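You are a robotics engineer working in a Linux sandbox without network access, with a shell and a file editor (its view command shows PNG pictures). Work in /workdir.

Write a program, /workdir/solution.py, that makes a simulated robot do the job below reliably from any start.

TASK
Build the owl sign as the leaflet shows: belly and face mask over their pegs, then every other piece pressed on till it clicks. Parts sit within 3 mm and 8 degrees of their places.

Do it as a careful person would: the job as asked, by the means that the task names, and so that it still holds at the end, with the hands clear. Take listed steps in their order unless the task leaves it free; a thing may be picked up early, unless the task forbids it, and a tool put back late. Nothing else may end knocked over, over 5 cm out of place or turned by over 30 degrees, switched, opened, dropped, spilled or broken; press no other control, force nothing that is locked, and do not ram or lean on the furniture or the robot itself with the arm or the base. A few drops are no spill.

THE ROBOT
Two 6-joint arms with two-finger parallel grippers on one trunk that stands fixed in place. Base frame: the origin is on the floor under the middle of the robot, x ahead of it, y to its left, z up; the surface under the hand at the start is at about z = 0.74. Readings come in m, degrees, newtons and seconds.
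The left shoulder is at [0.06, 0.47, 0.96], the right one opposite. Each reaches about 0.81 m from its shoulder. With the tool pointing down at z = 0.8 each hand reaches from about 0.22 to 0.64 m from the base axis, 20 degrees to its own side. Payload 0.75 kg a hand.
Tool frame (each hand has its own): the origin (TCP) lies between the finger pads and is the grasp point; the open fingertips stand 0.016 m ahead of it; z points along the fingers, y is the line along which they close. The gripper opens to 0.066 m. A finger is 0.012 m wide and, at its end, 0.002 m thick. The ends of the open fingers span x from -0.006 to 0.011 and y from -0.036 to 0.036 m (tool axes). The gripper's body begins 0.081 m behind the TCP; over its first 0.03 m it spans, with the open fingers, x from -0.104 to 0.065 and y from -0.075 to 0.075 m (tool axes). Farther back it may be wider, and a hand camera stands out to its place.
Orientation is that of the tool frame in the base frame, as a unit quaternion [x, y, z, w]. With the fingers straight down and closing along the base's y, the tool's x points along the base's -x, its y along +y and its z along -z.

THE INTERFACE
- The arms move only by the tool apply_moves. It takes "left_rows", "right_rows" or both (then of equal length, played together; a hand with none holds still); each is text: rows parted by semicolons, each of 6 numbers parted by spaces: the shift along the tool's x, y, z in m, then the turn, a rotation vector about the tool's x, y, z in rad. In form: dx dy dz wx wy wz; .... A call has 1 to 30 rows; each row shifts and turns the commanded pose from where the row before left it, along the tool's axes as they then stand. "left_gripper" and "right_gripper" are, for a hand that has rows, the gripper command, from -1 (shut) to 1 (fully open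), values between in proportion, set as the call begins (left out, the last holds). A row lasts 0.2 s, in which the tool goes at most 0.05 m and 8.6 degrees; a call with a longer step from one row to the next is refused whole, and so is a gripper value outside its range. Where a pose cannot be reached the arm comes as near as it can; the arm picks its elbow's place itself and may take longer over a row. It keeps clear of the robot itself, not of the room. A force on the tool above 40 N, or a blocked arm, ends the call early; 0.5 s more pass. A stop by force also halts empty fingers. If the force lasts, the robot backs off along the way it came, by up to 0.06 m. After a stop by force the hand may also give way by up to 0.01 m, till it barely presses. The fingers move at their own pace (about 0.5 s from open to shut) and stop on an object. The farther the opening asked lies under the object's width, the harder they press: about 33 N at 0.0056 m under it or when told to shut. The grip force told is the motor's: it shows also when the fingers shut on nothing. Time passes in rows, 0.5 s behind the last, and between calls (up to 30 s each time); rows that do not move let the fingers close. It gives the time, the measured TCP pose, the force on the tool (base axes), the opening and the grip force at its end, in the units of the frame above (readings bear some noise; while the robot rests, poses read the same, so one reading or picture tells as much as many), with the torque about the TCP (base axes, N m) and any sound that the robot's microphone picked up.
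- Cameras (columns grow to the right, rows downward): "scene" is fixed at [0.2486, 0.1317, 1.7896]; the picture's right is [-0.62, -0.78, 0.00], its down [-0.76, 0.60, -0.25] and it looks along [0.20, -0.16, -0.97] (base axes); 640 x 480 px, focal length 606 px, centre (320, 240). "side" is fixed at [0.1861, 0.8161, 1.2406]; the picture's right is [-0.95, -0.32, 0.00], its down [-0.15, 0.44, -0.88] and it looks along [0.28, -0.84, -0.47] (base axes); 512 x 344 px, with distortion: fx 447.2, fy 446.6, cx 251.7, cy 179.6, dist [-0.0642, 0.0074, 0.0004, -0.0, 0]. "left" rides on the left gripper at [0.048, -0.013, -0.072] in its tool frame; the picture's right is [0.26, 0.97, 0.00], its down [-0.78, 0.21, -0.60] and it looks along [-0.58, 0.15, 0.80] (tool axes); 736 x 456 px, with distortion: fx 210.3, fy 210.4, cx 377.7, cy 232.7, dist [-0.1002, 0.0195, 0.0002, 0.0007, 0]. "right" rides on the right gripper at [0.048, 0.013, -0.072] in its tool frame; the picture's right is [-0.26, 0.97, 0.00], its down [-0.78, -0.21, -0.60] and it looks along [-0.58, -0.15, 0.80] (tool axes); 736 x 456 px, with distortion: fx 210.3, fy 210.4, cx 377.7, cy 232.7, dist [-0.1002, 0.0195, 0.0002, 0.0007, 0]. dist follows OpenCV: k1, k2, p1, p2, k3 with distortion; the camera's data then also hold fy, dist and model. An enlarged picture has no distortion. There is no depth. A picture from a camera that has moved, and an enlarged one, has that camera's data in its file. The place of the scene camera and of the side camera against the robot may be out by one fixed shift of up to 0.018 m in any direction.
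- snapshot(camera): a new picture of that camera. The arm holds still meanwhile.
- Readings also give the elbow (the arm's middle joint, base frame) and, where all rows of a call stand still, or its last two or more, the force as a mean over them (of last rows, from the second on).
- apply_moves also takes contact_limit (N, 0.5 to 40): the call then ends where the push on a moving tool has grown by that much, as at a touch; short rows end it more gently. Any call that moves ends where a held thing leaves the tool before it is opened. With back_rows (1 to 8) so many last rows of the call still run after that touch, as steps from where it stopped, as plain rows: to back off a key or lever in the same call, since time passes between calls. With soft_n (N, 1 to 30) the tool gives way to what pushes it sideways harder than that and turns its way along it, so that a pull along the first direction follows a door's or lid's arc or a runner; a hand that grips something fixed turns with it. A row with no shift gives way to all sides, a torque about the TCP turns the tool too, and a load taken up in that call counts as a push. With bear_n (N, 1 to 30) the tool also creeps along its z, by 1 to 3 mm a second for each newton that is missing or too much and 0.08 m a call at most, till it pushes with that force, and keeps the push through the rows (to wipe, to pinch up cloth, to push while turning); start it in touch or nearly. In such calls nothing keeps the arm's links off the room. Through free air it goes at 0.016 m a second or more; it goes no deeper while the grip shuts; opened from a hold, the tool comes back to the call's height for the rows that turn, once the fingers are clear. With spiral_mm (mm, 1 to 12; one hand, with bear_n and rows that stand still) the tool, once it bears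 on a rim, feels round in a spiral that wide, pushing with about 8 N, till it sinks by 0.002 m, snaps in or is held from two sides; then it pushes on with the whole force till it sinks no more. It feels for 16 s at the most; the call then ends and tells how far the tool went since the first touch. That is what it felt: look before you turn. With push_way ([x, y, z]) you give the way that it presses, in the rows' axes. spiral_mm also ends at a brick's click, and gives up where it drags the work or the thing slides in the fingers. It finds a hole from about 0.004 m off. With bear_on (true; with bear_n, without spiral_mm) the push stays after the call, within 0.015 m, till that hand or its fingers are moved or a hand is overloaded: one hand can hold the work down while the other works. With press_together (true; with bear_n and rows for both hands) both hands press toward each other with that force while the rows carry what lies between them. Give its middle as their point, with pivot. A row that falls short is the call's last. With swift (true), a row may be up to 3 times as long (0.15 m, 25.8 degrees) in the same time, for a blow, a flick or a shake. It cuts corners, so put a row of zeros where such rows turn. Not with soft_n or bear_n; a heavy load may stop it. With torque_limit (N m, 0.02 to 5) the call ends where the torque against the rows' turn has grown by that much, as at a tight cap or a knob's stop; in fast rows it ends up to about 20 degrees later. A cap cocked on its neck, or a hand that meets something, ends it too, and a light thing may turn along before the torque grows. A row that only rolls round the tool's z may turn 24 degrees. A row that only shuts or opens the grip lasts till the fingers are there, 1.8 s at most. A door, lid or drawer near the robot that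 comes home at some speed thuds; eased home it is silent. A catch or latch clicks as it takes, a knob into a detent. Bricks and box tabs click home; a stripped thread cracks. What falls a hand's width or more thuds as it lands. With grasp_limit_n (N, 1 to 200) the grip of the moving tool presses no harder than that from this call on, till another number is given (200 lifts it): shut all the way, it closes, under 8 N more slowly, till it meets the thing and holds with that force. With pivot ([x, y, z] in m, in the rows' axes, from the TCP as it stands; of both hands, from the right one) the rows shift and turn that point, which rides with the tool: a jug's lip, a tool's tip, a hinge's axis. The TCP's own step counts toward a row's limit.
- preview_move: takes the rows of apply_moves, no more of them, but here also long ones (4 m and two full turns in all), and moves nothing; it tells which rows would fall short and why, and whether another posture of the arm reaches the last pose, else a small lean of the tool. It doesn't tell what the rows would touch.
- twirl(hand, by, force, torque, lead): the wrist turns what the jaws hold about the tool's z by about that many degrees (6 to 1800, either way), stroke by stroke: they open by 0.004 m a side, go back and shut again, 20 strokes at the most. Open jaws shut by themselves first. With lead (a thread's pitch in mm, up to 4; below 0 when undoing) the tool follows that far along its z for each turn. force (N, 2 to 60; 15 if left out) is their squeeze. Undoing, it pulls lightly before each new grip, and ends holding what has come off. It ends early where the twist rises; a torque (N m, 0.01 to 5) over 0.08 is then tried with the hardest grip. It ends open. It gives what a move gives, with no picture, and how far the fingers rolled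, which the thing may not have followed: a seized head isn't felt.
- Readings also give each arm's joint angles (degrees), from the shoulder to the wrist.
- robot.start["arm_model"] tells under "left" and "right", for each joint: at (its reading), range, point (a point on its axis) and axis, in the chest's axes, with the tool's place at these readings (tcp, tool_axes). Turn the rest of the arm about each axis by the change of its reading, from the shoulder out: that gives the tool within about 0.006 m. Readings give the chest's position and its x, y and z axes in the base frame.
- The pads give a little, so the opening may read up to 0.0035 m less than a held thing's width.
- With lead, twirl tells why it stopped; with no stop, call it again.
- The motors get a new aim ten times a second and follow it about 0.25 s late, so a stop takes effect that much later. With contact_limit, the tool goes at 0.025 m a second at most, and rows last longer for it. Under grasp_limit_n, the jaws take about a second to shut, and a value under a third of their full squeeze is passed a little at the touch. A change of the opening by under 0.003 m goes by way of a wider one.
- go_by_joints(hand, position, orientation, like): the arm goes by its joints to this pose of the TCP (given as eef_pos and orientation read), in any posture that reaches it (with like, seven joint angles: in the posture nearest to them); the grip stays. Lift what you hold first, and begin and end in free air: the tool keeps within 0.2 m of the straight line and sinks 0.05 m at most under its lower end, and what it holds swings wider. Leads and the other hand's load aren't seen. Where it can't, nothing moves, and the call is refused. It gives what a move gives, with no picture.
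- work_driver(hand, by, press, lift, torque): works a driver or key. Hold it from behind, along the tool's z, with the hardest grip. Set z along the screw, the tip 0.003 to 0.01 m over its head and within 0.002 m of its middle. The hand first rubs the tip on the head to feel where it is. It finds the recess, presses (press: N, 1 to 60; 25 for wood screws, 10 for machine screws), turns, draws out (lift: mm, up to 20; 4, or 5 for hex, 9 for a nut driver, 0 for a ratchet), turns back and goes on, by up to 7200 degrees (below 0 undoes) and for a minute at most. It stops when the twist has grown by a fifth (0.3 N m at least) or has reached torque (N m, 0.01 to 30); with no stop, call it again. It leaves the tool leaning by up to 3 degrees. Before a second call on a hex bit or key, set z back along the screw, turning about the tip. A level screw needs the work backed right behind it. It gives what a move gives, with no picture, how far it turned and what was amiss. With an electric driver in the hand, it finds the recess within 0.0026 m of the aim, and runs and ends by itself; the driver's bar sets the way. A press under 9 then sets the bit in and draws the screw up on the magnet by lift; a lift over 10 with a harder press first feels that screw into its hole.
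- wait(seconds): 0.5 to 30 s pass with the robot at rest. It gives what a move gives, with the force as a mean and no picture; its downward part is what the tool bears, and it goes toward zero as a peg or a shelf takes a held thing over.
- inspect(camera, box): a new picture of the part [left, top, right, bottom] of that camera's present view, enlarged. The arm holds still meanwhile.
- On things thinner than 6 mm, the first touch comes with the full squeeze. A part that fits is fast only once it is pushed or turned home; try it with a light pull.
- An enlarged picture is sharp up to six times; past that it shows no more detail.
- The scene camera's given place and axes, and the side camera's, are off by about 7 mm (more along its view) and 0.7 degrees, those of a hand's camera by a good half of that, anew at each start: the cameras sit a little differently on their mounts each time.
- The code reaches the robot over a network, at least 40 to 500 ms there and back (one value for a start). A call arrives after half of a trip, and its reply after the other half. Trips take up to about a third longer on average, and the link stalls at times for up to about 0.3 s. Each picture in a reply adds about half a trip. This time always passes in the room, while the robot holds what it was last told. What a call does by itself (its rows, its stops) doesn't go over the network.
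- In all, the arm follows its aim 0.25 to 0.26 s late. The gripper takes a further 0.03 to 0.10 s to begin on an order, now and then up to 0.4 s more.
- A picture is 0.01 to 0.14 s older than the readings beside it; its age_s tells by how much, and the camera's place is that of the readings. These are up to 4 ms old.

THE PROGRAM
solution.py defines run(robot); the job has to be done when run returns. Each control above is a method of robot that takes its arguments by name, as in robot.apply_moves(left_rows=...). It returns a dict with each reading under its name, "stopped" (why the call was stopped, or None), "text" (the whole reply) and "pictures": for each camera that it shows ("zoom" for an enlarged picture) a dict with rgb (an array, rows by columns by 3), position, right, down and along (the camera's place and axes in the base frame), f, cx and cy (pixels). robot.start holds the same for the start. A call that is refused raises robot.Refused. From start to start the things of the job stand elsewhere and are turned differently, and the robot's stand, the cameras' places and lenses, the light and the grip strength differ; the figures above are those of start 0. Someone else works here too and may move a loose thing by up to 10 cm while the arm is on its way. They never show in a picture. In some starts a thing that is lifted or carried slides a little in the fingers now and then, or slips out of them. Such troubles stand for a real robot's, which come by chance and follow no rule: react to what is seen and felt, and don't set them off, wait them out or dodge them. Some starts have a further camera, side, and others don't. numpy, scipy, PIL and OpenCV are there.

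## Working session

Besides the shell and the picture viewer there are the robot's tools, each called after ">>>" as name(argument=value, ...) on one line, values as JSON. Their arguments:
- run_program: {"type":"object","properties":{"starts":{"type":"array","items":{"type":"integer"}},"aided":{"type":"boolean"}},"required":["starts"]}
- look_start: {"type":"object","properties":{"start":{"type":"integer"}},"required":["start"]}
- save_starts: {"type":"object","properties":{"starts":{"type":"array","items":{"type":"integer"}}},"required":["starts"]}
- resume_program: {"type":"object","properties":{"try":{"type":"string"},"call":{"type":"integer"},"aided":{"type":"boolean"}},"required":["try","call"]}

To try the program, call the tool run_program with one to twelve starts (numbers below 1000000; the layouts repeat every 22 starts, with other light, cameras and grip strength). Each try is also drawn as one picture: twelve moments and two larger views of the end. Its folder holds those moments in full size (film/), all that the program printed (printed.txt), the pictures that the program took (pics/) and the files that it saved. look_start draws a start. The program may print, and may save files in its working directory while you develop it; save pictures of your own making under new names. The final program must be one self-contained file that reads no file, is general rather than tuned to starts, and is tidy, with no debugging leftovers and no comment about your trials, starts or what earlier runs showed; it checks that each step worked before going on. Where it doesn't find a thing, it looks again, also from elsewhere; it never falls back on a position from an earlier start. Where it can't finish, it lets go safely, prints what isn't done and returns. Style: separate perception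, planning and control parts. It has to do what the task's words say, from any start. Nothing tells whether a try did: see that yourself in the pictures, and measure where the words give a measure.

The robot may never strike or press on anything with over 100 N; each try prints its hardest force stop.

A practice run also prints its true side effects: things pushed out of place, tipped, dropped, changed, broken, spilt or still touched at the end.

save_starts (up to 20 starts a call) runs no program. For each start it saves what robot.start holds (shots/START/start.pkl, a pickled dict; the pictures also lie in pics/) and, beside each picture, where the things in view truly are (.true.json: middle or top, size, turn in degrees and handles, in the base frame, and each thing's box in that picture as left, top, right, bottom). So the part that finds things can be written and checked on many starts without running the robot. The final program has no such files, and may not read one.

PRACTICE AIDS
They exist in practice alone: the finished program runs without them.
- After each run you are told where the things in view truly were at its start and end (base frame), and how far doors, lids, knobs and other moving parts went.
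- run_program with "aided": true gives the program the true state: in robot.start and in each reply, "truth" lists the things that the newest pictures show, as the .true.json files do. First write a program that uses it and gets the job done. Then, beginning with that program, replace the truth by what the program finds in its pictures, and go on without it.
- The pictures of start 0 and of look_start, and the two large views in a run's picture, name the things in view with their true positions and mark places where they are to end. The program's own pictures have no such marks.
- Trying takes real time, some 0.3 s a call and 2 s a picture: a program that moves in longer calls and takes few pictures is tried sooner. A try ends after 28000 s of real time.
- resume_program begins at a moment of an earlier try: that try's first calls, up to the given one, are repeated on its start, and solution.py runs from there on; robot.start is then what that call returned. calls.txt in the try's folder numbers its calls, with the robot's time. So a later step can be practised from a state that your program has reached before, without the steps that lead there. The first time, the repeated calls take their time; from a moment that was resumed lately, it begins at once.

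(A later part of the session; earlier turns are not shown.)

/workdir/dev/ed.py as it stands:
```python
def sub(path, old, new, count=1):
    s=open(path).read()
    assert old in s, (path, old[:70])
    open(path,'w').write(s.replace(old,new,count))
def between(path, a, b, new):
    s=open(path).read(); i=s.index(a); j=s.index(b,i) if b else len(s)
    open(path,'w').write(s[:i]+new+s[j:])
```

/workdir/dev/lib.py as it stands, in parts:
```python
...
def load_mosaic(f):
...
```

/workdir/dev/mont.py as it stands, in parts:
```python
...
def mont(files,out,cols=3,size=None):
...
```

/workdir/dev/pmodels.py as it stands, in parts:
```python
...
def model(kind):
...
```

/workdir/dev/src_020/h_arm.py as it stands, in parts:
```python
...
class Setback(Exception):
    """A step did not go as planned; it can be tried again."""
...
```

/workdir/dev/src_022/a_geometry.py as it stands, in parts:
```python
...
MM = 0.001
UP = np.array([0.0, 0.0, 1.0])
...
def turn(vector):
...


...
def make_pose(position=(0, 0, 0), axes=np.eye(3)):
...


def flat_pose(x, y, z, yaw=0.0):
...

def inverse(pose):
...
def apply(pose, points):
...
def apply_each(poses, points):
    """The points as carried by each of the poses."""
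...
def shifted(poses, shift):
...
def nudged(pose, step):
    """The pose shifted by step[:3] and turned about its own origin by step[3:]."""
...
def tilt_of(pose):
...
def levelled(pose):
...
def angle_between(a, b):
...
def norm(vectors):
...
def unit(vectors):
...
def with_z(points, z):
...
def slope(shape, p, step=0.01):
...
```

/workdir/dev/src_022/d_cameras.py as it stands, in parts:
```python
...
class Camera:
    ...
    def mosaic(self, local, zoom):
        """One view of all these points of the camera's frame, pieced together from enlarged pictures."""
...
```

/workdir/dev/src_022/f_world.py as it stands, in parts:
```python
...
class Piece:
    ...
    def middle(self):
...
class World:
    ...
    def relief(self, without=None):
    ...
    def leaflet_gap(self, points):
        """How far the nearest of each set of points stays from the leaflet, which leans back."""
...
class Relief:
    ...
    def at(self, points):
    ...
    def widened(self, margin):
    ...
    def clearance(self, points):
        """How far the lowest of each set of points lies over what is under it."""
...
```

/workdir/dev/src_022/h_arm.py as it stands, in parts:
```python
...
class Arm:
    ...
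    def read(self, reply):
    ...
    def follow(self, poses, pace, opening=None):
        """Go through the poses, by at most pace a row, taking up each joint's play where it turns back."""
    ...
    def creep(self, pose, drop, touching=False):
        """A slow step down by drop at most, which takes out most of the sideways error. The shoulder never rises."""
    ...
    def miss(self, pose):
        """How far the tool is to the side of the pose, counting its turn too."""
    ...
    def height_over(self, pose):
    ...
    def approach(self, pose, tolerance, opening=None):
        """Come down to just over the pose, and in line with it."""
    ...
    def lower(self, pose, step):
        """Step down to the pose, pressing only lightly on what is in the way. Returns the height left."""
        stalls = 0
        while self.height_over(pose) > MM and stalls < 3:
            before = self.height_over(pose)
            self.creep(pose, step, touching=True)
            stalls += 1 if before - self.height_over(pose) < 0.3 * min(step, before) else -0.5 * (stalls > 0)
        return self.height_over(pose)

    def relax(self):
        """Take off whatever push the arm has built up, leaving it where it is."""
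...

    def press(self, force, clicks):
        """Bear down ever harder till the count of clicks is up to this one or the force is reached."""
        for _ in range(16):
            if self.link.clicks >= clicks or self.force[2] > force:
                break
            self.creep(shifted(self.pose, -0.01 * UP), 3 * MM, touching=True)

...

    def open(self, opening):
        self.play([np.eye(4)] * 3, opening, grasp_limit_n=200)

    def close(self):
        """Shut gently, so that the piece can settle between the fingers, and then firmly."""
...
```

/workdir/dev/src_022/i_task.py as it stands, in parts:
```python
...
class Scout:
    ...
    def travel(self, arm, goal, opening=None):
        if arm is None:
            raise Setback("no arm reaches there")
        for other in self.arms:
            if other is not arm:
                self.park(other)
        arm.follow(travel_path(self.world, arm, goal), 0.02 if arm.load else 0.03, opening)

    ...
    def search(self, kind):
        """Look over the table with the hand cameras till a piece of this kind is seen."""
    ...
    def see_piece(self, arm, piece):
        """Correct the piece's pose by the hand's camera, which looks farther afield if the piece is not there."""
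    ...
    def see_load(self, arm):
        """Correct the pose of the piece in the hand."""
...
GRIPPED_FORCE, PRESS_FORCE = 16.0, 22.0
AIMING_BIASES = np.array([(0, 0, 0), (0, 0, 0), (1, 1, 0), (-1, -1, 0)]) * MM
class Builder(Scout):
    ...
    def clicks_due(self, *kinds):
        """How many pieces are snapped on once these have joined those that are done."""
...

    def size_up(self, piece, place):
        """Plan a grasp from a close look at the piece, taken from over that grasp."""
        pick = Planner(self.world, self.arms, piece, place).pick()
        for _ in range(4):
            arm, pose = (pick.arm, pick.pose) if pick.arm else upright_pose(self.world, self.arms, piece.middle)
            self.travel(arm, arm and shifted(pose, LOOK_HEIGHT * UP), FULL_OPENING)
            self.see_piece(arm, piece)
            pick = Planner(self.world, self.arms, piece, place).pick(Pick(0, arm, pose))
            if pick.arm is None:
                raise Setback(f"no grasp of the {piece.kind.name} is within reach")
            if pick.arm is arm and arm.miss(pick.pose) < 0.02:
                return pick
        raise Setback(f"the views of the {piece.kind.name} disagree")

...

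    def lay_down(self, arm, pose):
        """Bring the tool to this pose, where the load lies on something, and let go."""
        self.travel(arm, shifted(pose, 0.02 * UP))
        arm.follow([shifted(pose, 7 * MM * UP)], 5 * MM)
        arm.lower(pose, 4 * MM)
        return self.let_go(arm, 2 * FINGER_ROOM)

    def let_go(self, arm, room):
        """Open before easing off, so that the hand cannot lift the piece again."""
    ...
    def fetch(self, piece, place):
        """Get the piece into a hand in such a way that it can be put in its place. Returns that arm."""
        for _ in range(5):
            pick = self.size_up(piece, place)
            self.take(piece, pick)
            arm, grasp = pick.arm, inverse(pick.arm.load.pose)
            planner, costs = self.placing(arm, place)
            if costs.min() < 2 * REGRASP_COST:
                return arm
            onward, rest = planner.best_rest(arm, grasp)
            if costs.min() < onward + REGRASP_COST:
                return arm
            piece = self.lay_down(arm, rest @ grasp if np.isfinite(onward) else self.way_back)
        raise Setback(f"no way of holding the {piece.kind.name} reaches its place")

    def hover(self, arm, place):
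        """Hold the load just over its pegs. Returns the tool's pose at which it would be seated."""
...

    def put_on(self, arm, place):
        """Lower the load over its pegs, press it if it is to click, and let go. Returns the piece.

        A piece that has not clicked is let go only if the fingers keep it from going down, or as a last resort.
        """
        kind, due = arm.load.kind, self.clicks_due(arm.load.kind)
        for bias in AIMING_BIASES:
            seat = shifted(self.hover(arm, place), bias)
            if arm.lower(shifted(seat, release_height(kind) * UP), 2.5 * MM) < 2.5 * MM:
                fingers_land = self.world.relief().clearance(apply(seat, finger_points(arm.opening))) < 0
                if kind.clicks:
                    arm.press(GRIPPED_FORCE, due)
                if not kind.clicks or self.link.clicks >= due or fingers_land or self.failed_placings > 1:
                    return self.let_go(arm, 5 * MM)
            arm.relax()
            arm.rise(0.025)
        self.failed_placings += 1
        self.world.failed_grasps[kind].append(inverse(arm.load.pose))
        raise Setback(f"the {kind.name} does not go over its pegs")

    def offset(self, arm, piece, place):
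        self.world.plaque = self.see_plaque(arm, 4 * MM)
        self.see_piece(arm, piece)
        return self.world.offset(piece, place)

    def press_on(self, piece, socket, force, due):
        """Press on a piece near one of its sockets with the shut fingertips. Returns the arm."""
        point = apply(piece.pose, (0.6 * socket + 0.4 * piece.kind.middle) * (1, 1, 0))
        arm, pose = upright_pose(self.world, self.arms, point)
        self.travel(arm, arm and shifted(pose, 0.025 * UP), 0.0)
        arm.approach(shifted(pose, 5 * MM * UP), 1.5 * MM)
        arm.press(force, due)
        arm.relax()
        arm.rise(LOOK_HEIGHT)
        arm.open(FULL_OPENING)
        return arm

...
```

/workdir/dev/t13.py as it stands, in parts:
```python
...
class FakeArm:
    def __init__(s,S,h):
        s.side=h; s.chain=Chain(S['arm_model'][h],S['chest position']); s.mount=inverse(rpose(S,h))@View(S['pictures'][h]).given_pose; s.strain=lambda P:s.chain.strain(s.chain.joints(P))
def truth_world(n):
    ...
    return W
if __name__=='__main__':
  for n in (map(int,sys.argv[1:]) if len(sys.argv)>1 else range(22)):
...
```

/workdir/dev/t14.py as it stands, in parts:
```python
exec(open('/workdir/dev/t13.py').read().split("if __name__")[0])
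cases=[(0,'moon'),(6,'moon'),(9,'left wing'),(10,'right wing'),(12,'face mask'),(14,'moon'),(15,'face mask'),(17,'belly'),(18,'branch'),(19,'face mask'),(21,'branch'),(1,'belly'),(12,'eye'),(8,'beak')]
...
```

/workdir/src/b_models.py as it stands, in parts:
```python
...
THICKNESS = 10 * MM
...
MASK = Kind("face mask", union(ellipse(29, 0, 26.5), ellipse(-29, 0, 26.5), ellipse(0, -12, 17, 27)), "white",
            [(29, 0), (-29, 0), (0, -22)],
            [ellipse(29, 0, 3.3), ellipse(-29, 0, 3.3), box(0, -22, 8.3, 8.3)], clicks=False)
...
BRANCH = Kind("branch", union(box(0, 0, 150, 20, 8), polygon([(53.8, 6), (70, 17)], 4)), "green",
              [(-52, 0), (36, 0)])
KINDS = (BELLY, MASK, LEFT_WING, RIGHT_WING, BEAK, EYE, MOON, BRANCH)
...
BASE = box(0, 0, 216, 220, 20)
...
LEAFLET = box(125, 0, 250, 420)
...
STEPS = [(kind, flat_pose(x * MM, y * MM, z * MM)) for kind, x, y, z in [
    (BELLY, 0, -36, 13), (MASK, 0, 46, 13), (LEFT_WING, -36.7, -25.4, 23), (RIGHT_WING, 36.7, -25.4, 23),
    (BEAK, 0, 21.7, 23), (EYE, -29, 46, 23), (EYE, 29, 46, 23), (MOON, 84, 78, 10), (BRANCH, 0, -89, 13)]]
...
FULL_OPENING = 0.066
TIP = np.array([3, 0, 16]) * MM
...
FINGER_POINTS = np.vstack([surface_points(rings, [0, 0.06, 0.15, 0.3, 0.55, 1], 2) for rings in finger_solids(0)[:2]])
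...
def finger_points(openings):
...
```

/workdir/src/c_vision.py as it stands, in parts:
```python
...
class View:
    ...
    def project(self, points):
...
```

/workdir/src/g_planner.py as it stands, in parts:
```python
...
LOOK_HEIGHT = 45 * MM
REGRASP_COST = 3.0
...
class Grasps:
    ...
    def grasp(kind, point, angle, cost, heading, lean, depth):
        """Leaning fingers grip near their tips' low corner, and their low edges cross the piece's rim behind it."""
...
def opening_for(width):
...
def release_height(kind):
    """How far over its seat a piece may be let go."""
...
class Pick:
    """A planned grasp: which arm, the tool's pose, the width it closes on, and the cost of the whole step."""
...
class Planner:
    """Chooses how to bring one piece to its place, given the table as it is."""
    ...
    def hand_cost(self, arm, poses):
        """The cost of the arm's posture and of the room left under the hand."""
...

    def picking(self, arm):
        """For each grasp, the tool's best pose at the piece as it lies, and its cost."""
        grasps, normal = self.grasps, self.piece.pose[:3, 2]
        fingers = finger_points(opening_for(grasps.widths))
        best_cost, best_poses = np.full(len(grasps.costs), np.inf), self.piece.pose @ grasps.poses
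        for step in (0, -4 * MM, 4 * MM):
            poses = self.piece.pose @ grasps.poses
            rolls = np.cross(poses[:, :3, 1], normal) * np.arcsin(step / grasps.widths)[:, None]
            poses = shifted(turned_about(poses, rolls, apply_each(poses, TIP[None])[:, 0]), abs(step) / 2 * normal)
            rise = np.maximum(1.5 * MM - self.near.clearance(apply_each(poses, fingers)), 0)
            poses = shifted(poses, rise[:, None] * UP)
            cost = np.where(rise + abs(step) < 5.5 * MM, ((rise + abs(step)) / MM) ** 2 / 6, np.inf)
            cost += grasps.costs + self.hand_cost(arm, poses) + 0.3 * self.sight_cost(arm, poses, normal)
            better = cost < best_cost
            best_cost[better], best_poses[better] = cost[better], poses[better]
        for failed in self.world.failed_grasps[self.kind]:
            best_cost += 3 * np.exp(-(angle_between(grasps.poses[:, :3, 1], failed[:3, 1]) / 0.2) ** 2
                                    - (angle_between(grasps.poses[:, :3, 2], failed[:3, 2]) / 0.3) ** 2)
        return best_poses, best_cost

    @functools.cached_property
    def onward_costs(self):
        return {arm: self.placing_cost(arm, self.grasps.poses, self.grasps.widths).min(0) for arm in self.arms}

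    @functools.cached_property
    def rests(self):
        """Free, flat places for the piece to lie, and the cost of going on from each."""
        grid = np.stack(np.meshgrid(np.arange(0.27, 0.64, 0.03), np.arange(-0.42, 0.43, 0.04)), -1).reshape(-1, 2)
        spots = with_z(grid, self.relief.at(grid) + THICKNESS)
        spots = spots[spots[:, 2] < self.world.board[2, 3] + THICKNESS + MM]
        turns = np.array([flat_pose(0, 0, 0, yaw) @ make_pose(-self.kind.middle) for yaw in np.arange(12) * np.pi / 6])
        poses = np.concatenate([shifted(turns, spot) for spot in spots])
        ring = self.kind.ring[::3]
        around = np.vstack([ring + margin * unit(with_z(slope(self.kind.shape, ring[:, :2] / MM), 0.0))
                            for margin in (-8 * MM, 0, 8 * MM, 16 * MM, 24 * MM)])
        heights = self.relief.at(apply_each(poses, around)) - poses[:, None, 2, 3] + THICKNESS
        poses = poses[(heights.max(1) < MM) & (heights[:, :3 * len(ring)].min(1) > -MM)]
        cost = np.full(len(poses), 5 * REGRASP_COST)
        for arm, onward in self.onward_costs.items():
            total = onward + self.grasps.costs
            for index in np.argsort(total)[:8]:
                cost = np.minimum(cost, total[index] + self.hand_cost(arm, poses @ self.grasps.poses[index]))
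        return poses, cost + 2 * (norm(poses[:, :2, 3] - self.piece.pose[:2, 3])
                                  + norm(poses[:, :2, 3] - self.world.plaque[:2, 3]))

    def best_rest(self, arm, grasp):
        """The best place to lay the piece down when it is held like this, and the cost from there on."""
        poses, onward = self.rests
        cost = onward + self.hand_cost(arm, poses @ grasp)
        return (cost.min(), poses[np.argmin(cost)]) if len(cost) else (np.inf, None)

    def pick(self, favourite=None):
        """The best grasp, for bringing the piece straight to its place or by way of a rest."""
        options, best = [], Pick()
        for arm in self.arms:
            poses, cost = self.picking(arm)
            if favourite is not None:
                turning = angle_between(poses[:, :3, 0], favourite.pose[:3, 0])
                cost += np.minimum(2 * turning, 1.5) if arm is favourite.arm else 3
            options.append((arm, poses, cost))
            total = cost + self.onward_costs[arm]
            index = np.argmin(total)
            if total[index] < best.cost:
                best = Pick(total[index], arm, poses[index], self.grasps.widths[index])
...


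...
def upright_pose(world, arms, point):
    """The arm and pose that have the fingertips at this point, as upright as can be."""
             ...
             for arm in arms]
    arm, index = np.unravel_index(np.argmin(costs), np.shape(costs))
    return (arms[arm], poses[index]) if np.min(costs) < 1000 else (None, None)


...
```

View /workdir/view/m.png

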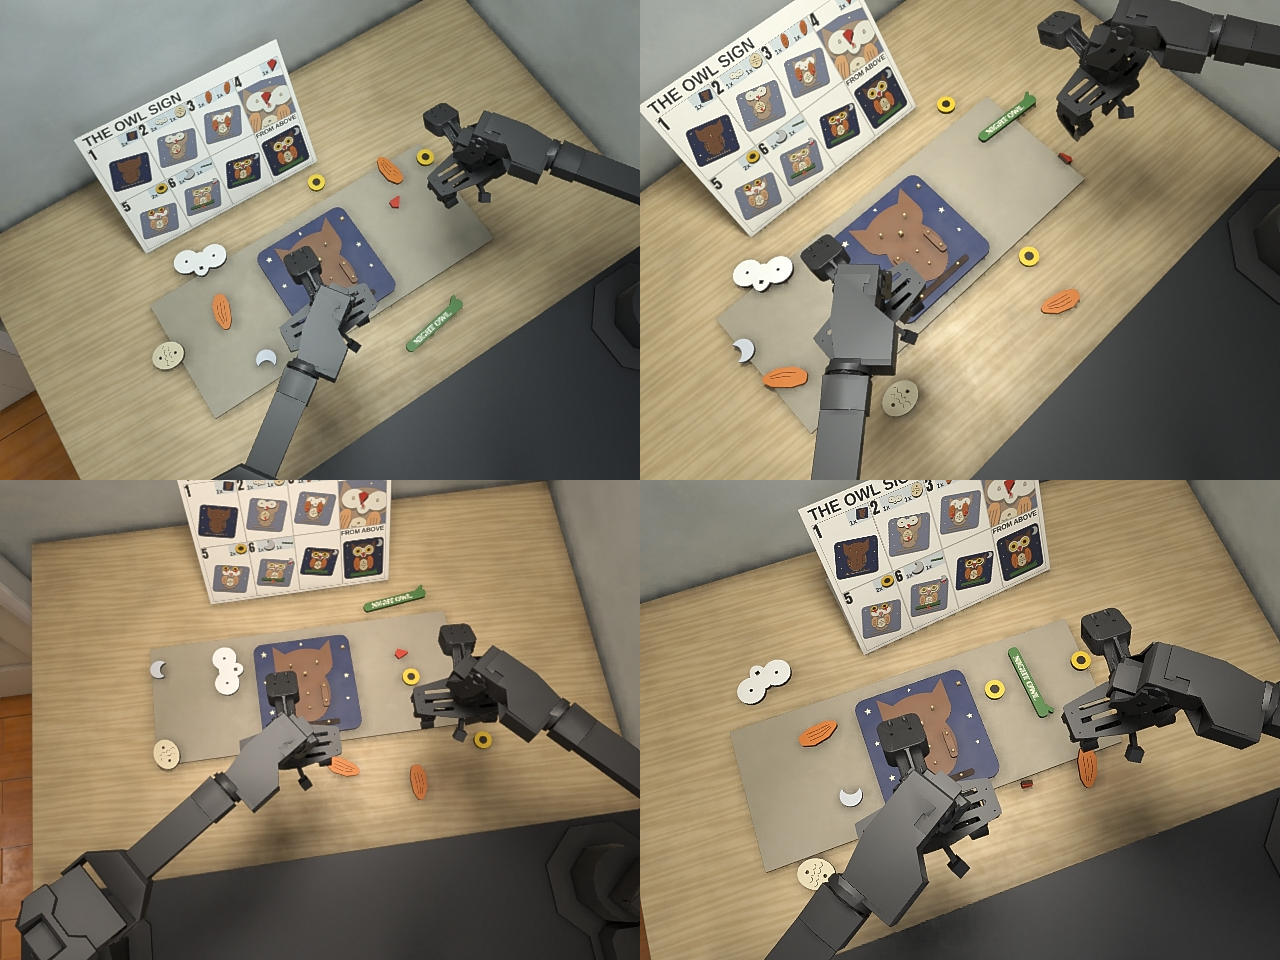

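```bash
cd /workdir && python3 - <<'E'
import json,cv2,sys
sys.path.insert(0,'dev'); from mont import mont
ims=[]
for n in (5,19):
  for cam in ('scene','side','left','right'):
    try: d=json.load(open(f'shots/{n}/pics/000_{cam}.true.json'))
    except: continue
    for t in d['things']:
        if 'beak' in t['name']:
            print(n,cam,t)
            b=t['box']; im=cv2.imread(f'shots/{n}/pics/000_{cam}.png'); cx,cy=int((b[0]+b[2])/2),int((b[1]+b[3])/2)
            ims.append(cv2.resize(im[max(cy-25,0):cy+25,max(cx-25,0):cx+25],(300,300),interpolation=cv2.INTER_CUBIC))
mont(ims,'view/m.png',4)
E
ls runs/*start5 runs/011_start225 | head -40
```

```text
5 scene {'name': 'owl beak', 'centre': [0.335, -0.061, 0.753], 'size': [0.023, 0.029, 0.01], 'yaw': 84.0, 'tilt': 90, 'foot_top_z': [0.735, 0.772], 'box': [380, 300, 393, 309]}
5 side {'name': 'owl beak', 'centre': [0.335, -0.061, 0.753], 'size': [0.023, 0.029, 0.01], 'yaw': 84.0, 'tilt': 90, 'foot_top_z': [0.735, 0.772], 'box': [307, 176, 315, 187]}
5 left {'name': 'owl beak', 'centre': [0.335, -0.061, 0.753], 'size': [0.023, 0.029, 0.01], 'yaw': 84.0, 'tilt': 90, 'foot_top_z': [0.735, 0.772], 'box': [248, 129, 264, 142]}
5 right {'name': 'owl beak', 'centre': [0.335, -0.061, 0.753], 'size': [0.023, 0.029, 0.01], 'yaw': 84.0, 'tilt': 90, 'foot_top_z': [0.735, 0.772], 'box': [426, 104, 443, 115]}
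19 scene {'name': 'owl beak', 'centre': [0.464, -0.369, 0.752], 'size': [0.023, 0.029, 0.01], 'yaw': 113.0, 'tilt': 40, 'foot_top_z': [0.739, 0.766], 'box': [418, 152, 433, 165]}
19 side {'name': 'owl beak', 'centre': [0.464, -0.369, 0.752], 'size': [0.023, 0.029, 0.01], 'yaw': 113.0, 'tilt': 40, 'foot_top_z': [0.739, 0.766], 'box': [218, 129, 226, 133]}
19 left {'name': 'owl beak', 'centre': [0.464, -0.369, 0.752], 'size': [0.023, 0.029, 0.01], 'yaw': 113.0, 'tilt': 40, 'foot_top_z': [0.739, 0.766]}
runs/003_start5:
pics

runs/011_start225:
calls.txt
film
film.png
mosaic.pkl
out.txt
pics
printed.txt
solution.pyTraceback (most recent call last):
  File "<stdin>", line 11, in <module>
KeyError: 'box'
```

View /workdir/view/m.png

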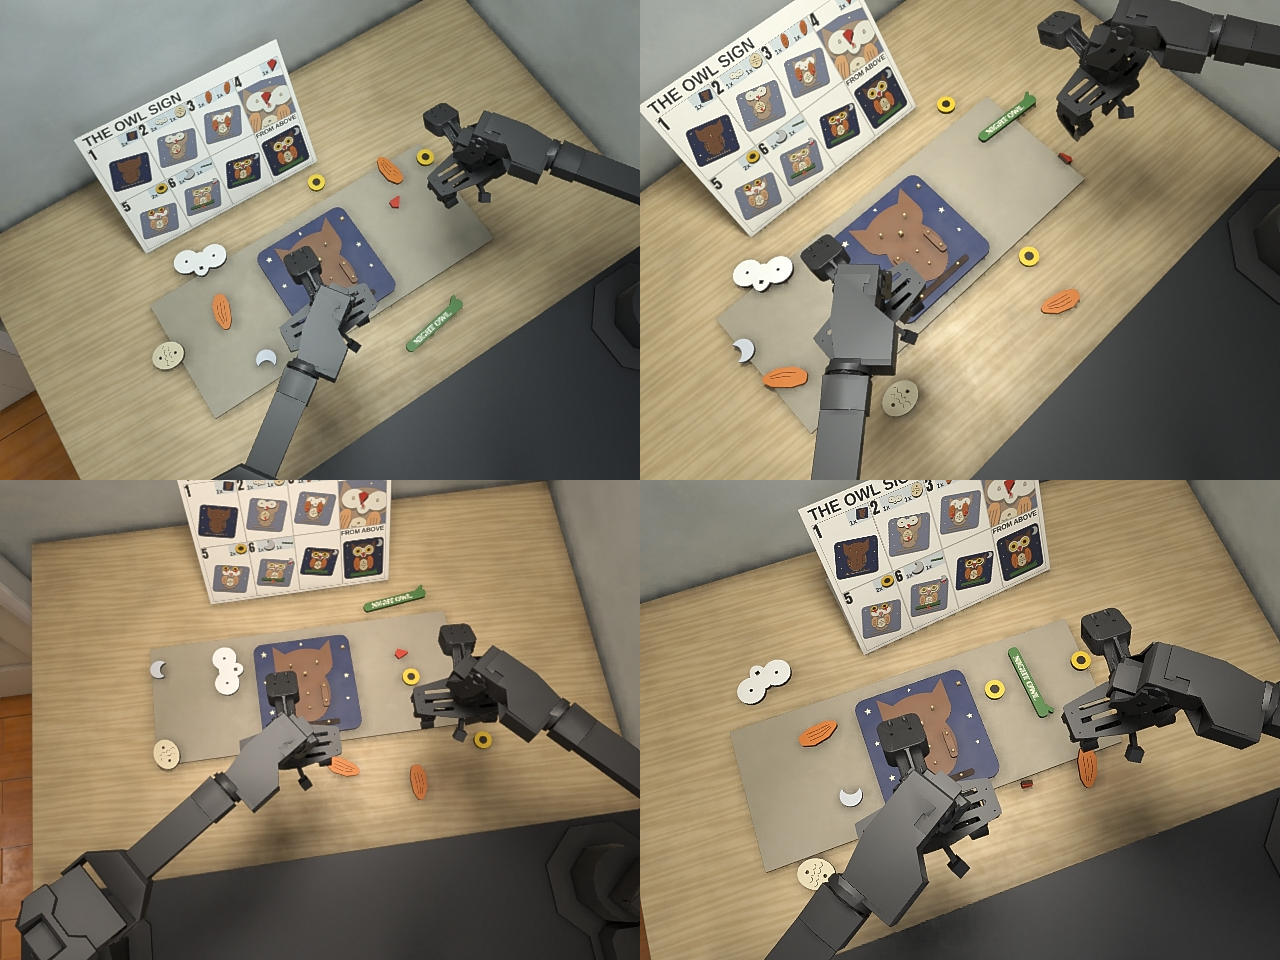

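```bash
cd /workdir && python3 - <<'E'
exec(open('dev/lib.py').read())
ims=[]
for cam in ('scene','side','left','right'):
    d=json.load(open(f'shots/5/pics/000_{cam}.true.json'))
    for t in d['things']:
        if 'beak' in t['name'] and 'box' in t:
            b=t['box']; im=cv2.imread(f'shots/5/pics/000_{cam}.png'); cx,cy=int((b[0]+b[2])/2),int((b[1]+b[3])/2)
            ims.append(cv2.resize(im[max(cy-25,0):cy+25,max(cx-25,0):cx+25],(250,250),interpolation=cv2.INTER_CUBIC))
v,t=load_mosaic('runs/011_start225/mosaic.pkl')
b=[x for x in t if 'beak' in x['name']]; print(b, v.eye)
c=v.project(np.array(b[0]['centre'])).astype(int); ims.append(cv2.resize(v.rgb[c[1]-50:c[1]+50,c[0]-50:c[0]+50,::-1].astype(np.uint8),(250,250),interpolation=cv2.INTER_CUBIC))
mont(ims,'view/m.png',5)
E
```

```text
[{'name': 'owl beak', 'centre': [0.335, -0.061, 0.753], 'size': [0.023, 0.029, 0.01], 'yaw': 84.0, 'tilt': 90, 'foot_top_z': [0.735, 0.772]}] [0.62 0.16 1.76]
```

View /workdir/view/m.png

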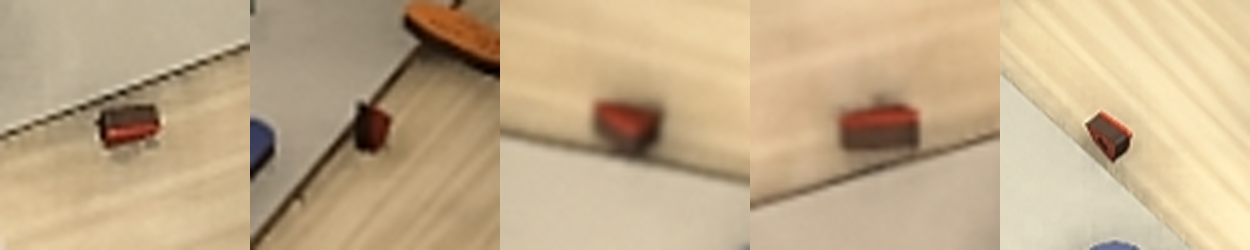

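```bash
cd /workdir && grep -h -B8 -A3 "did not get through" runs/022_start*/out.txt | sed -E 's/ +/ /g' | cut -c1-170 | head -70; echo; grep -h "mv . rise" runs/022_start*/out.txt | python3 -c "
import sys,re,numpy as np,collections
D=collections.defaultdict(list)
for l in sys.stdin:
    w=l.split()[4]; e=np.array(re.search(r'err \[([^\]]*)\]',l).group(1).split(),float); D[w.split('<')[1]].append(e[2])
for k,v in D.items(): print(k,len(v),np.percentile(v,[0,5,50,95,100]).round(1))
"; grep -h -E "cr . lower" runs/022_start*/out.txt | python3 -c "
import sys,re,numpy as np
v=[float(re.search(r'F \[([^\]]*)\]',l).group(1).split()[2]) for l in sys.stdin]; print(len(v),np.percentile(v,[1,50,90,95,99,100]))"
```

```text
 419 780.4 lower put_on left 2.0
 420 781.7 cr l press<put_on err [593.7 61.1 778.1] F [-3.5 1.6 9.7] w 38.8
 421 783.0 cr l press<put_on err [594. 61. 777.8] F [-9.6 7.9 12.7] w 38.8
 422 784.2 cr l press<put_on err [594.3 60.8 777.8] F [-7.8 5.8 13. ] w 38.8
 423 785.5 cr l press<put_on err [594.9 60.4 777.4] F [-9.4 7.8 15.3] w 38.8
 424 786.8 cr l press<put_on err [595.5 59.9 777.4] F [-7.9 7.7 17.2] w 38.8
 425 789.0 TEXT ["left hand out of reach, approached as far as the arm can: row 1 (row 1: the arm can't take that pose from this posture; short by 0.0 m and 3.0 degrees)"
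 425 789.0 open l moved [ 0.6 0.7 0.5 -0.3 0.2 0.6] F [-1.2 1.4 0.6] w 43.6
 425 789.0 === SETBACK moon the left arm did not get through: out of reach
 426 790.1 relax l moved [ 3.2 -0.9 -2.1 -2.5 -1.9 0.4] F [ 0.6 -0.6 10.1]
 427 792.8 open l moved [ 1.5 1.3 0.5 -0.1 0. 0.2] F [-0.3 0.3 -0.3] w 48.6
 428 795.0 mv l rise<recover<persist p [593.7 65.6 781.4] err [ -7.1 4.5 -25. 2.1 1.7 -0.9] F [ 3.8 -4.3 -2.9] w 48.4
--
 254 450.0 cr r lower<take err [-0.5 0.1 2.6 -0.1 0.2 0.1] F [-1.3 -1.5 0.6] w 30.5
 255 451.1 cr r lower<take err [-0.3 0.1 0.3 -0.1 0.3 0.1] F [-2. -2.3 1.8] w 30.5
 255 451.1 lower take left 0.3
 257 455.0 close r moved [ 1.4 0.6 -0.7 0.3 -0.4 -0.2] F [0.1 0.9 1.3] w 20.2
 258 457.3 mv r rise<take<fetch p [ 306.5 -228.9 786.7] err [ 1.4 1.4 -0. 0.3 -0.1 0.3] F [ 1.4 0.8 -1.4] w 20.2
 259 457.3 load beak sup 0.89 n 41 e 0.27 moved [ 0.4 -1. -1. -1.6 0.2 -1.2] tilt 3.5 tip [-1.7 3.8 -4.2] 0.0s
 260 460.2 TEXT ['stopped in row 9 (right hand): the held thing left the tool; the commanded pose is now the measured one'] stopped in row 9 (right hand): the held thing 
 260 460.2 mv r travel<hover<put_on p [ 324.1 -173.9 776.1] err [ -39.7 -290.3 -47.4 -3.2 3.6 140.8] F [ 1.9 2.3 -2.2] w 0.0
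 260 460.2 === SETBACK beak the right arm did not get through: stopped in row 9 (right hand): the held thing left the tool; the commanded pose is now the measured one
 261 461.3 relax r moved [-0.5 -0.2 0.9 0.1 -0.2 0.2] F [ 2.2 0.8 -1.5]
 262 462.6 open r moved [ 0.3 0.1 0.1 0.3 -0.1 0.2] F [ 1.6 1.9 -1.7] w 6.0
 263 464.8 mv r rise<recover<persist p [ 325. -173.1 811.1] err [ 1.1 0.9 3.9 0.7 -0.5 0.3] F [ 2.9 1. -2.1] w 6.0
--
 407 723.8 cr l lower<take err [-0.7 1. 3.5 0.1 0.1 -0. ] F [-2.5 2.6 7.5] w 31.4
 408 725.0 cr l lower<take err [-0.1 0.7 3.3 0. -0. 0.3] F [-6.6 5. 18.6] w 31.4
 409 726.5 cr l lower<take err [ 0.7 0.3 3. -0. -0.1 0.6] F [-8.1 7.8 21.2] w 30.8
 410 727.8 cr l lower<take err [ 1.7 0. 3.1 -0.1 -0.1 0.5] F [-10.6 8.7 27.3] w 30.2
 410 727.8 lower take left 3.1
 411 729.0 cr l lower<take err [ 2.7 -0.5 8.1 -0.1 -0.3 0.6] F [-12.1 10. 32.4] w 30.3
 412 730.7 TEXT ['stops so far: 1, the hardest at 40 N', 'stopped in row 3 (left hand): the force on the tool passed its limit at 40 N (the readings are from after the st
 412 730.7 cr l lower<take err [ 2. -1.9 8.4 -0.2 -0.3 0.6] F [-4.6 1.6 8.7] w 33.2
 412 730.7 === SETBACK moon the left arm did not get through: stopped in row 3 (left hand): the force on the tool passed its limit at 40 N (the readings are from after th
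 413 731.7 TEXT ['stops so far: 1, the hardest at 40 N'] None
 413 731.7 relax l moved [ 1.3 0.3 -0.1 -0.2 -0.3 -0.2] F [ 0.5 -0.1 0.1]
 414 733.2 TEXT ['stops so far: 1, the hardest at 40 N'] None

take 147 [-10.5  -8.4  -3.5   0.    1.7]
let_go 145 [-11.7  -8.   -3.9  -1.2   2.6]
recover 17 [-25.  -12.7  -1.7   1.6   3.9]
put_on 12 [-10.8 -10.3  -4.4  -2.3  -2. ]
press_on 7 [-8.7 -8.5 -6.9 -3.4 -3.1]
1054 [-0.147  1.3    3.97   6.9   15.505 32.4  ]
```

```bash
cd /workdir && python3 - <<'E'
exec(open('dev/ed.py').read())
f='src/h_arm.py'
sub(f,'''            stalls += 1 if before - self.height_over(pose) < 0.3 * min(step, before) else -0.5 * (stalls > 0)
''','''            if before - self.height_over(pose) < 0.3 * min(step, before):
                stalls += 3 if self.force[2] > 9 else 1
            else:
                stalls = max(stalls - 0.5, 0)
''')
between(f,'    def press(self, force, clicks):','    def open(self','''    def press(self, force, clicks, depth):
        """Bear down ever harder till the count of clicks is up to this one, or the force or the depth is reached."""
        start = self.pose
        for _ in range(16):
            if self.link.clicks >= clicks or self.force[2] > force or self.height_over(start) < -depth:
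                break
            self.creep(shifted(self.pose, -0.01 * UP), 3 * MM, touching=True)

    def rise(self, height):
        goal = shifted(self.pose, height * UP)
        for _ in range(3):
            self.follow([goal], 6 * MM)
            if self.height_over(goal) > -0.012:
                break

''')
f='src/i_task.py'
between(f,'    def size_up(self','    def lay_down(','''    @contextlib.contextmanager
    def trying(self, kind, grasp):
        """Note the grasp as one to avoid, should a setback come of it."""
        try:
            yield
        except Setback:
            self.world.failed_grasps[kind].append(grasp)
            raise

    def size_up(self, piece, place):
        """Plan a grasp from a close look at the piece, taken from over that grasp."""
        pick = Planner(self.world, self.arms, piece, place).pick()
        for _ in range(4):
            arm, pose = (pick.arm, pick.pose) if pick.arm else upright_pose(self.world, self.arms, piece.middle)
            with self.trying(piece.kind, inverse(piece.pose) @ pose):
                self.travel(arm, shifted(pose, LOOK_HEIGHT * UP), FULL_OPENING)
                self.see_piece(arm, piece)
            pick = Planner(self.world, self.arms, piece, place).pick(Pick(0, arm, pose))
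            if pick.arm is None:
                raise Setback(f"no grasp of the {piece.kind.name} is within reach")
            if pick.arm is arm and arm.miss(pick.pose) < 0.02:
                return pick
        raise Setback(f"the views of the {piece.kind.name} disagree")

    def take(self, piece, pick):
        arm, closing = pick.arm, pick.pose[:3, 1]
        back = unit(UP - closing[2] * closing)
        with self.trying(piece.kind, inverse(piece.pose) @ pick.pose):
            arm.approach(shifted(pick.pose, 10 * MM * back), 1.5 * MM, opening_for(pick.width))
            if arm.lower(shifted(pick.pose, 5 * MM * back), 7 * MM) > 3 * MM or arm.lower(pick.pose, 4 * MM) > 3.5 * MM:
                raise Setback(f"the fingers do not get down beside the {piece.kind.name}")
            arm.close()
            self.world.loose.remove(piece)
            arm.load, self.way_back = Piece(piece.kind, inverse(arm.pose) @ piece.pose), arm.pose
            arm.rise(30 * MM)
            self.see_load(arm)

''')
sub(f,'''        for _ in range(5):
            pick = self.size_up(piece, place)''','''        for rounds in range(1, 6):
            pick = self.size_up(piece, place)''')
sub(f,'costs.min() < 2 * REGRASP_COST','costs.min() < (1 + rounds) * REGRASP_COST')
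sub(f,'costs.min() < onward + REGRASP_COST','costs.min() < onward + rounds * REGRASP_COST')
between(f,'    def put_on(self','    def offset(','''    def put_on(self, arm, place):
        """Lower the load over its pegs, press it if it is to click, and let go. Returns the piece.

        A piece with one socket may have tipped past its peg, so it is kept in the hand till it clicks, unless the
        fingers keep it from going down or all else has failed.
        """
        kind, due = arm.load.kind, self.clicks_due(arm.load.kind)
        has_clicked = lambda: kind.clicks and self.link.clicks >= due
        for bias in AIMING_BIASES:
            seat = shifted(self.hover(arm, place), bias)
            if arm.lower(shifted(seat, release_height(kind) * UP), 2.5 * MM) < 2.5 * MM:
                fingers_land = self.world.relief().clearance(apply(seat, finger_points(arm.opening))) < 0
                if kind.clicks:
                    arm.press(GRIPPED_FORCE, due, arm.height_over(seat) + 4 * MM)
                if has_clicked() or len(kind.sockets) > 1 or fingers_land or self.failed_placings > 1:
                    return self.let_go(arm, 5 * MM)
            arm.relax()
            arm.rise(0.02)
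            if has_clicked():
                arm.lower(seat, 4 * MM)
                return self.let_go(arm, 5 * MM)
        self.failed_placings += 1
        self.world.failed_grasps[kind].append(inverse(arm.load.pose))
        raise Setback(f"the {kind.name} does not go over its pegs")

''')
sub(f,'        arm.press(force, due)\n','        arm.press(force, due, 0.025)\n')
sub(f,'''        if arm is None:
            raise Setback("no arm reaches there")
''','')
sub(f,'arm and shifted(pose, 0.025 * UP)','shifted(pose, 0.025 * UP)')
sub(f,'arm and shifted(pose, LOOK_HEIGHT * UP)','shifted(pose, LOOK_HEIGHT * UP)')
f='src/g_planner.py'
sub(f,'''    arm, index = np.unravel_index(np.argmin(costs), np.shape(costs))
    return (arms[arm], poses[index]) if np.min(costs) < 1000 else (None, None)
''','''    if np.min(costs) >= 1000:
        raise Setback("no arm reaches there")
    arm, index = np.unravel_index(np.argmin(costs), np.shape(costs))
    return arms[arm], poses[index]
''')
E
dev/build.sh; grep -h "lower take" runs/022_start*/out.txt | awk '{print $NF}' | python3 -c "
import sys,numpy as np
v=np.array([float(x) for x in sys.stdin]); print(np.sort(v)[-20:])"
```

```text
1891 solution.py
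[0.9 0.9 0.9 0.9 0.9 1.  1.  1.  1.  1.  1.  1.  1.  2.  2.5 3.1 3.1 6.8
 7.6 7.7]
```

```bash
cd /workdir && cat > dev/t20.py <<'E'
# random poses: how often is there no grasp
src=open('/workdir/dev/t13.py').read().split("if __name__")[0]; exec(src)
from scipy.optimize import linprog
def settle(W,k,x,y,yaw):
    P=flat_pose(x,y,0,yaw)@make_pose(-k.middle); pts=apply(P,np.vstack([k.ring,k.model.inner_points[0]])); h=W.relief().at(pts)
    A=np.c_[pts[:,:2]-(x,y),np.ones(len(pts))]; r=linprog([0,0,1],-A,-h,bounds=(None,None)).x
    n=unit(np.array([-r[0],-r[1],1])); ax=np.cross(UP,n); R=turn(ax/max(norm(ax),1e-9)*np.arcsin(norm(ax)))@P[:3,:3]
    return make_pose(np.array([x,y,r[2]])+n*THICKNESS-R@k.middle,R)
def sample(k,rng):
    while True:
        n=rng.integers(22); W=copy.copy(WS[n]); W.loose=[]; c=W.board[:3,3]
        x,y=c[0]+rng.uniform(-.215,.195),c[1]+rng.uniform(-.39,.39)
        if x<.27 or x>.73: continue
        yaw=rng.uniform(-np.pi,np.pi); ring=apply(flat_pose(x,y,0,yaw)@make_pose(-k.middle),k.ring)
        if BASE(apply(inverse(W.plaque),ring)[:,:2]/MM).min()<12 or LEAFLET(apply(inverse(W.leaflet),ring)[:,:2]/MM).min()<20: continue
        if min(norm(a.chain.shoulder[:2]-(x,y)) for a in arms)>.725: continue
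        P=settle(W,k,x,y,yaw)
        if tilt_of(P)>.8: continue
        i=[s[0] for s in STEPS].index(k); W.done=STEPS[:i]; p=Piece(k,P); W.loose=[p]; return n,W,p,STEPS[i][1]
WS=[truth_world(n) for n in range(22)]; S=pickle.load(open('shots/0/start.pkl','rb')); arms=[FakeArm(S,h) for h in('left','right')]
if __name__=='__main__':
    if len(sys.argv)<2:
        R=np.array([np.r_[p.middle[:2]-W.board[:2,3],min(norm(a.chain.shoulder[:2]-p.middle[:2]) for a in arms),p.middle[0]] for W in WS for p in W.loose]); print(np.percentile(R,[0,5,25,50,75,95,100],axis=0).round(3))
    for k in KINDS:
        if len(sys.argv)>1 and not any(a in k.name for a in sys.argv[2:]): continue
        rng=np.random.default_rng(1); out=[]; bad=[]
        for _ in range(int(sys.argv[1]) if len(sys.argv)>1 else 100):
            n,W,p,place=sample(k,rng); P=Planner(W,arms,p,place); c=min(P.picking(a)[1].min() for a in arms); out.append(c)
            if c>15: bad.append(f'({p.middle[0]-W.board[0,3]:.2f},{min(norm(a.chain.shoulder[:2]-p.middle[:2]) for a in arms):.2f},t{np.degrees(tilt_of(p.pose)):.0f},{c:.0f})')
        out=np.array(out); print(k.name,'inf',np.isinf(out).mean(),'>15',(out>15).mean(),'>8',(out>8).mean(),*bad[:12])
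E
time python3 dev/t20.py
```

```text
[[-0.27 -0.4   0.28  0.27]
 [-0.2  -0.35  0.34  0.3 ]
 [-0.12 -0.24  0.41  0.38]
 [ 0.01 -0.11  0.49  0.49]
 [ 0.08  0.2   0.58  0.59]
 [ 0.18  0.34  0.69  0.67]
 [ 0.25  0.39  0.72  0.72]]
belly inf 0.03 >15 0.03 >8 0.06 (0.01,0.47,t0,inf) (0.16,0.68,t11,inf) (0.15,0.72,t14,inf)
face mask inf 0.01 >15 0.01 >8 0.01 (0.17,0.70,t7,inf)
left wing inf 0.04 >15 0.04 >8 0.05 (0.18,0.71,t0,inf) (0.14,0.59,t23,inf) (0.16,0.68,t0,inf) (0.15,0.72,t17,inf)
right wing inf 0.03 >15 0.03 >8 0.04 (0.14,0.59,t23,inf) (0.16,0.68,t0,inf) (0.15,0.72,t15,inf)
beak inf 0.01 >15 0.01 >8 0.03 (0.15,0.72,t23,inf)
eye inf 0.01 >15 0.01 >8 0.01 (0.15,0.72,t18,inf)
moon inf 0.02 >15 0.02 >8 0.04 (0.15,0.72,t18,inf) (0.16,0.70,t0,inf)
branch inf 0.0 >15 0.0 >8 0.03
real	1m36.130s
user	1m35.362s
sys	0m1.052s
```

```bash
cd /workdir && python3 - <<'E'
exec(open('dev/ed.py').read())
f='src/g_planner.py'
sub(f,'''    def picking(self, arm):
        """For each grasp, the tool's best pose at the piece as it lies, and its cost."""
        grasps, normal = self.grasps, self.piece.pose[:3, 2]
        fingers = finger_points(opening_for(grasps.widths))
        best_cost, best_poses = np.full(len(grasps.costs), np.inf), self.piece.pose @ grasps.poses
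        for step in (0, -4 * MM, 4 * MM):
            poses = self.piece.pose @ grasps.poses
''','''    def picking(self, arm, lying):
        """For each grasp, the tool's best pose at the piece when it lies like this, and its cost."""
        grasps, normal = self.grasps, lying[:3, 2]
        fingers = finger_points(opening_for(grasps.widths))
        best_cost, best_poses = np.full(len(grasps.costs), np.inf), lying @ grasps.poses
        for step in (0, -4 * MM, 4 * MM):
            poses = lying @ grasps.poses
''')
sub(f,'poses, cost = self.picking(arm)\n','poses, cost = self.picking(arm, self.piece.pose)\n')
sub(f,'''        return best


def tools_at(''','''        return best

    def pushing(self, track, outward, height):
        """The arm and the poses that take the shut fingertips along a track, from just clear of the piece.

        They stay this high over what is under the start, and end where something is in their way.
        """
        arm, tool = upright_pose(self.world, self.arms, track[0] + 0.012 * outward)
        starts = shifted(np.tile(tool, (12, 1, 1)), np.outer(np.arange(-4, 8) * 2 * MM, outward))
        fingers = apply_each(starts, FINGER_POINTS)
        starts = shifted(starts, np.outer(height - self.near.clearance(fingers), UP))
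        is_clear = self.world.relief().widened(3 * MM).clearance(apply_each(starts, FINGER_POINTS)) > 0
        start = starts[np.argmax(is_clear)]
        poses = np.array([start] + [shifted(start, point - track[0] - 4 * MM * outward) for point in track[1:]])
        fingers = apply_each(poses, FINGER_POINTS)
        usable = ((self.near.clearance(fingers) > 0) & (self.world.leaflet_gap(fingers) > 0.01)
                  & (self.hand_cost(arm, poses) < 20) & is_clear.any())
        return arm, poses[np.cumprod(usable) > 0]

    def slides(self):
        """For points round the piece's wall: the point, the way out from it, and the poses that a push there gives."""
        kind, start = self.kind, levelled(self.piece.pose)
        spread = np.mean(norm(kind.model.inner_points[0] - kind.middle))
        for point in kind.ring[::1 + len(kind.ring) // 24]:
            inward, lever = -unit(with_z(slope(kind.shape, point[:2] / MM), 0.0)), point - kind.middle
            spin = np.cross(lever, inward) / spread ** 2
            step = nudged(make_pose(kind.middle), np.r_[inward, spin] * 5 * MM / norm(inward + np.cross(spin, lever)))
            steps = [np.linalg.matrix_power(step @ make_pose(-kind.middle), count) for count in range(13)]
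            yield point, -start[:3, :3] @ inward, start @ np.array(steps)

    def nudge(self):
        """The arm and the tool's poses for a push that leaves the piece where it is easier to grasp."""
        kind, options = self.kind, []
        core = (kind.ring + kind.middle) / 2
        for point, outward, lyings in self.slides():
            with contextlib.suppress(Setback):
                arm, poses = self.pushing(apply_each(lyings, point[None])[:, 0], outward, 2.5 * MM)
                rings = apply_each(lyings, kind.ring)
                ground = self.relief.at(rings).max(1)
                is_free = (ground < ground[0] + MM) & (self.world.leaflet_gap(rings) > 0.01)
                for count in range(3, min(len(poses), np.cumprod(is_free).sum()), 3):
                    lying = shifted(lyings[count], (ground[count] + THICKNESS - lyings[count, 2, 3]) * UP)
                    cost = min(self.picking(picker, lying)[1].min() for picker in self.arms)
                    cost = min(cost, 30 + 100 * min(norm(lying[:3, 3] - a.chain.shoulder) for a in self.arms))
                    cost += 8 * (self.relief.at(apply(lying, core)).min() < ground[count] - MM) + 0.1 * count
                    options.append((cost + 0.3 * self.hand_cost(arm, poses[:count + 1]).max(), arm, poses[:count + 1]))
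        if not options:
            raise Setback(f"the {kind.name} can be neither grasped nor pushed")
        return min(options, key=lambda option: option[0])


def tools_at(''')
for g in ('dev/t13.py','dev/t20.py'):
    s=open(g).read().replace('P.picking(a)','P.picking(a,P.piece.pose)').replace("s.side=h;","s.side=h; s.is_parked=True;"); open(g,'w').write(s)
E
cat > dev/t21.py <<'E'
exec(open('/workdir/dev/t20.py').read().split("if __name__")[0])
def drawtop(W,p,path=None,tag=''):
    c=p.middle; sc=2.0; N=300; px=lambda q:np.rint(np.c_[N/2-(q[:,1]-c[1])/MM*sc*.75,N/2-(q[:,0]-c[0])/MM*sc*.75]).astype(np.int32)
    g=np.stack(np.meshgrid(np.arange(N),np.arange(N)),-1); pts=np.stack([c[0]-(g[...,1]-N/2)*MM/sc/.75,c[1]-(g[...,0]-N/2)*MM/sc/.75],-1)
    h=W.relief(p).at(pts); im=np.repeat(np.clip(60+(h-.74)*6000,0,255).astype(np.uint8)[...,None],3,2); im[LEAFLET(apply(inverse(W.leaflet),with_z(pts,.74))[...,:2]/MM)<0]=(120,120,255)
    cv2.polylines(im,[px(apply(p.pose,p.kind.ring))],True,(0,255,255),1)
    if path is not None:
        t=px(apply_each(path,TIP[None])[:,0]); cv2.polylines(im,[t],False,(0,0,255),2); cv2.circle(im,tuple(t[0].tolist()),4,(255,0,0),-1)
    cv2.putText(im,tag,(3,14),0,.45,(0,255,0),1); return im
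cases=[]
for n,k in ((12,MASK),(19,MASK),(18,BRANCH)):
    W=WS[n]; i=[s[0] for s in STEPS].index(k); W=copy.copy(W); W.done=STEPS[:i]; W.loose=[p for p in W.loose if p.kind in [s[0] for s in STEPS[i:]]]; cases.append((W,[p for p in W.loose if p.kind is k][0],STEPS[i][1]))
try: raw=pickle.load(open('/tmp/bad.pkl','rb'))
except: 
    raw=[]
    for k in KINDS:
        rng=np.random.default_rng(1)
        for _ in range(120):
            n,W,p,place=sample(k,rng); P=Planner(W,arms,p,place)
            if min(P.picking(a,p.pose)[1].min() for a in arms)>15: raw.append((n,KINDS.index(k),p.pose))
    pickle.dump(raw,open('/tmp/bad.pkl','wb'))
for n,ki,pose in raw:
    k=KINDS[ki]; W=copy.copy(WS[n]); i=[s[0] for s in STEPS].index(k); W.done=STEPS[:i]; p=Piece(k,pose); W.loose=[p]; cases.append((W,p,STEPS[i][1]))
ims=[]
for W,p,place in cases:
    t=time.time(); P=Planner(W,arms,p,place)
    try: c,a,path=P.nudge(); tag=f'{p.kind.name} {c:.1f} {a.side} lean{np.degrees(angle_between(path[0,:3,2],-UP)):.0f} t{np.degrees(tilt_of(p.pose)):.0f}'
    except Setback as e: path=None; tag=p.kind.name+' NONE'
    print(tag,f'{time.time()-t:.1f}s'); ims.append(drawtop(W,p,path,tag))
mont(ims,'view/m.png',5)
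E
time python3 dev/t21.py
```

```text
Traceback (most recent call last):
  File "/workdir/dev/t21.py", line 1, in <module>
    exec(open('/workdir/dev/t20.py').read().split("if __name__")[0])
    ~~~~^^^^^^^^^^^^^^^^^^^^^^^^^^^^^^^^^^^^^^^^^^^^^^^^^^^^^^^^^^^^
  File "<string>", line 2
    src=open('/workdir/dev/t13.py').read().split("
                                                 ^
SyntaxError: unterminated string literal (detected at line 2)

real	0m0.093s
user	0m0.076s
sys	0m0.017s
```

View /workdir/view/m.png

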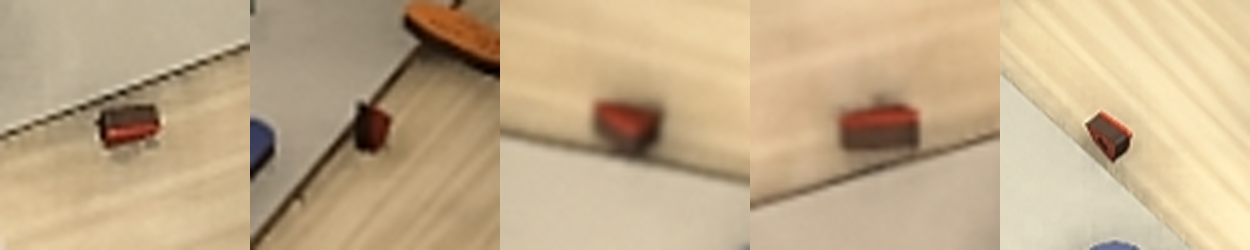

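```bash
cd /workdir && sed -i '1s/.*/exec(open("\/workdir\/dev\/t20.py").read().rsplit("if __name__",1)[0])/' dev/t21.py && time python3 dev/t21.py
```

```text
face mask 4.6 left lean30 t8 3.0s
face mask 8.0 left lean40 t10 2.4s
branch 13.4 right lean40 t0 2.0s
belly 0.3 right lean0 t0 4.3s
belly 4.5 left lean40 t11 2.8s
belly 107.1 right lean45 t14 1.2s
belly 4.3 left lean25 t12 3.0s
face mask 106.5 left lean25 t7 1.5s
left wing 105.8 right lean40 t0 1.1s
left wing 2.3 left lean5 t23 4.4s
left wing 4.5 left lean30 t0 2.0s
left wing NONE 0.9s
left wing 6.5 left lean15 t13 3.5s
right wing 2.5 left lean5 t23 4.4s
right wing 7.8 left lean30 t0 1.8s
right wing NONE 0.8s
right wing 6.6 left lean25 t13 3.6s
beak 107.7 right lean40 t23 0.8s
eye 12.5 right lean45 t18 0.9s
moon 108.5 right lean40 t18 0.8s
moon 5.3 left lean40 t0 1.2s
branch 23.9 left lean35 t15 1.7s
real	2m31.639s
user	2m30.903s
sys	0m0.996s
```

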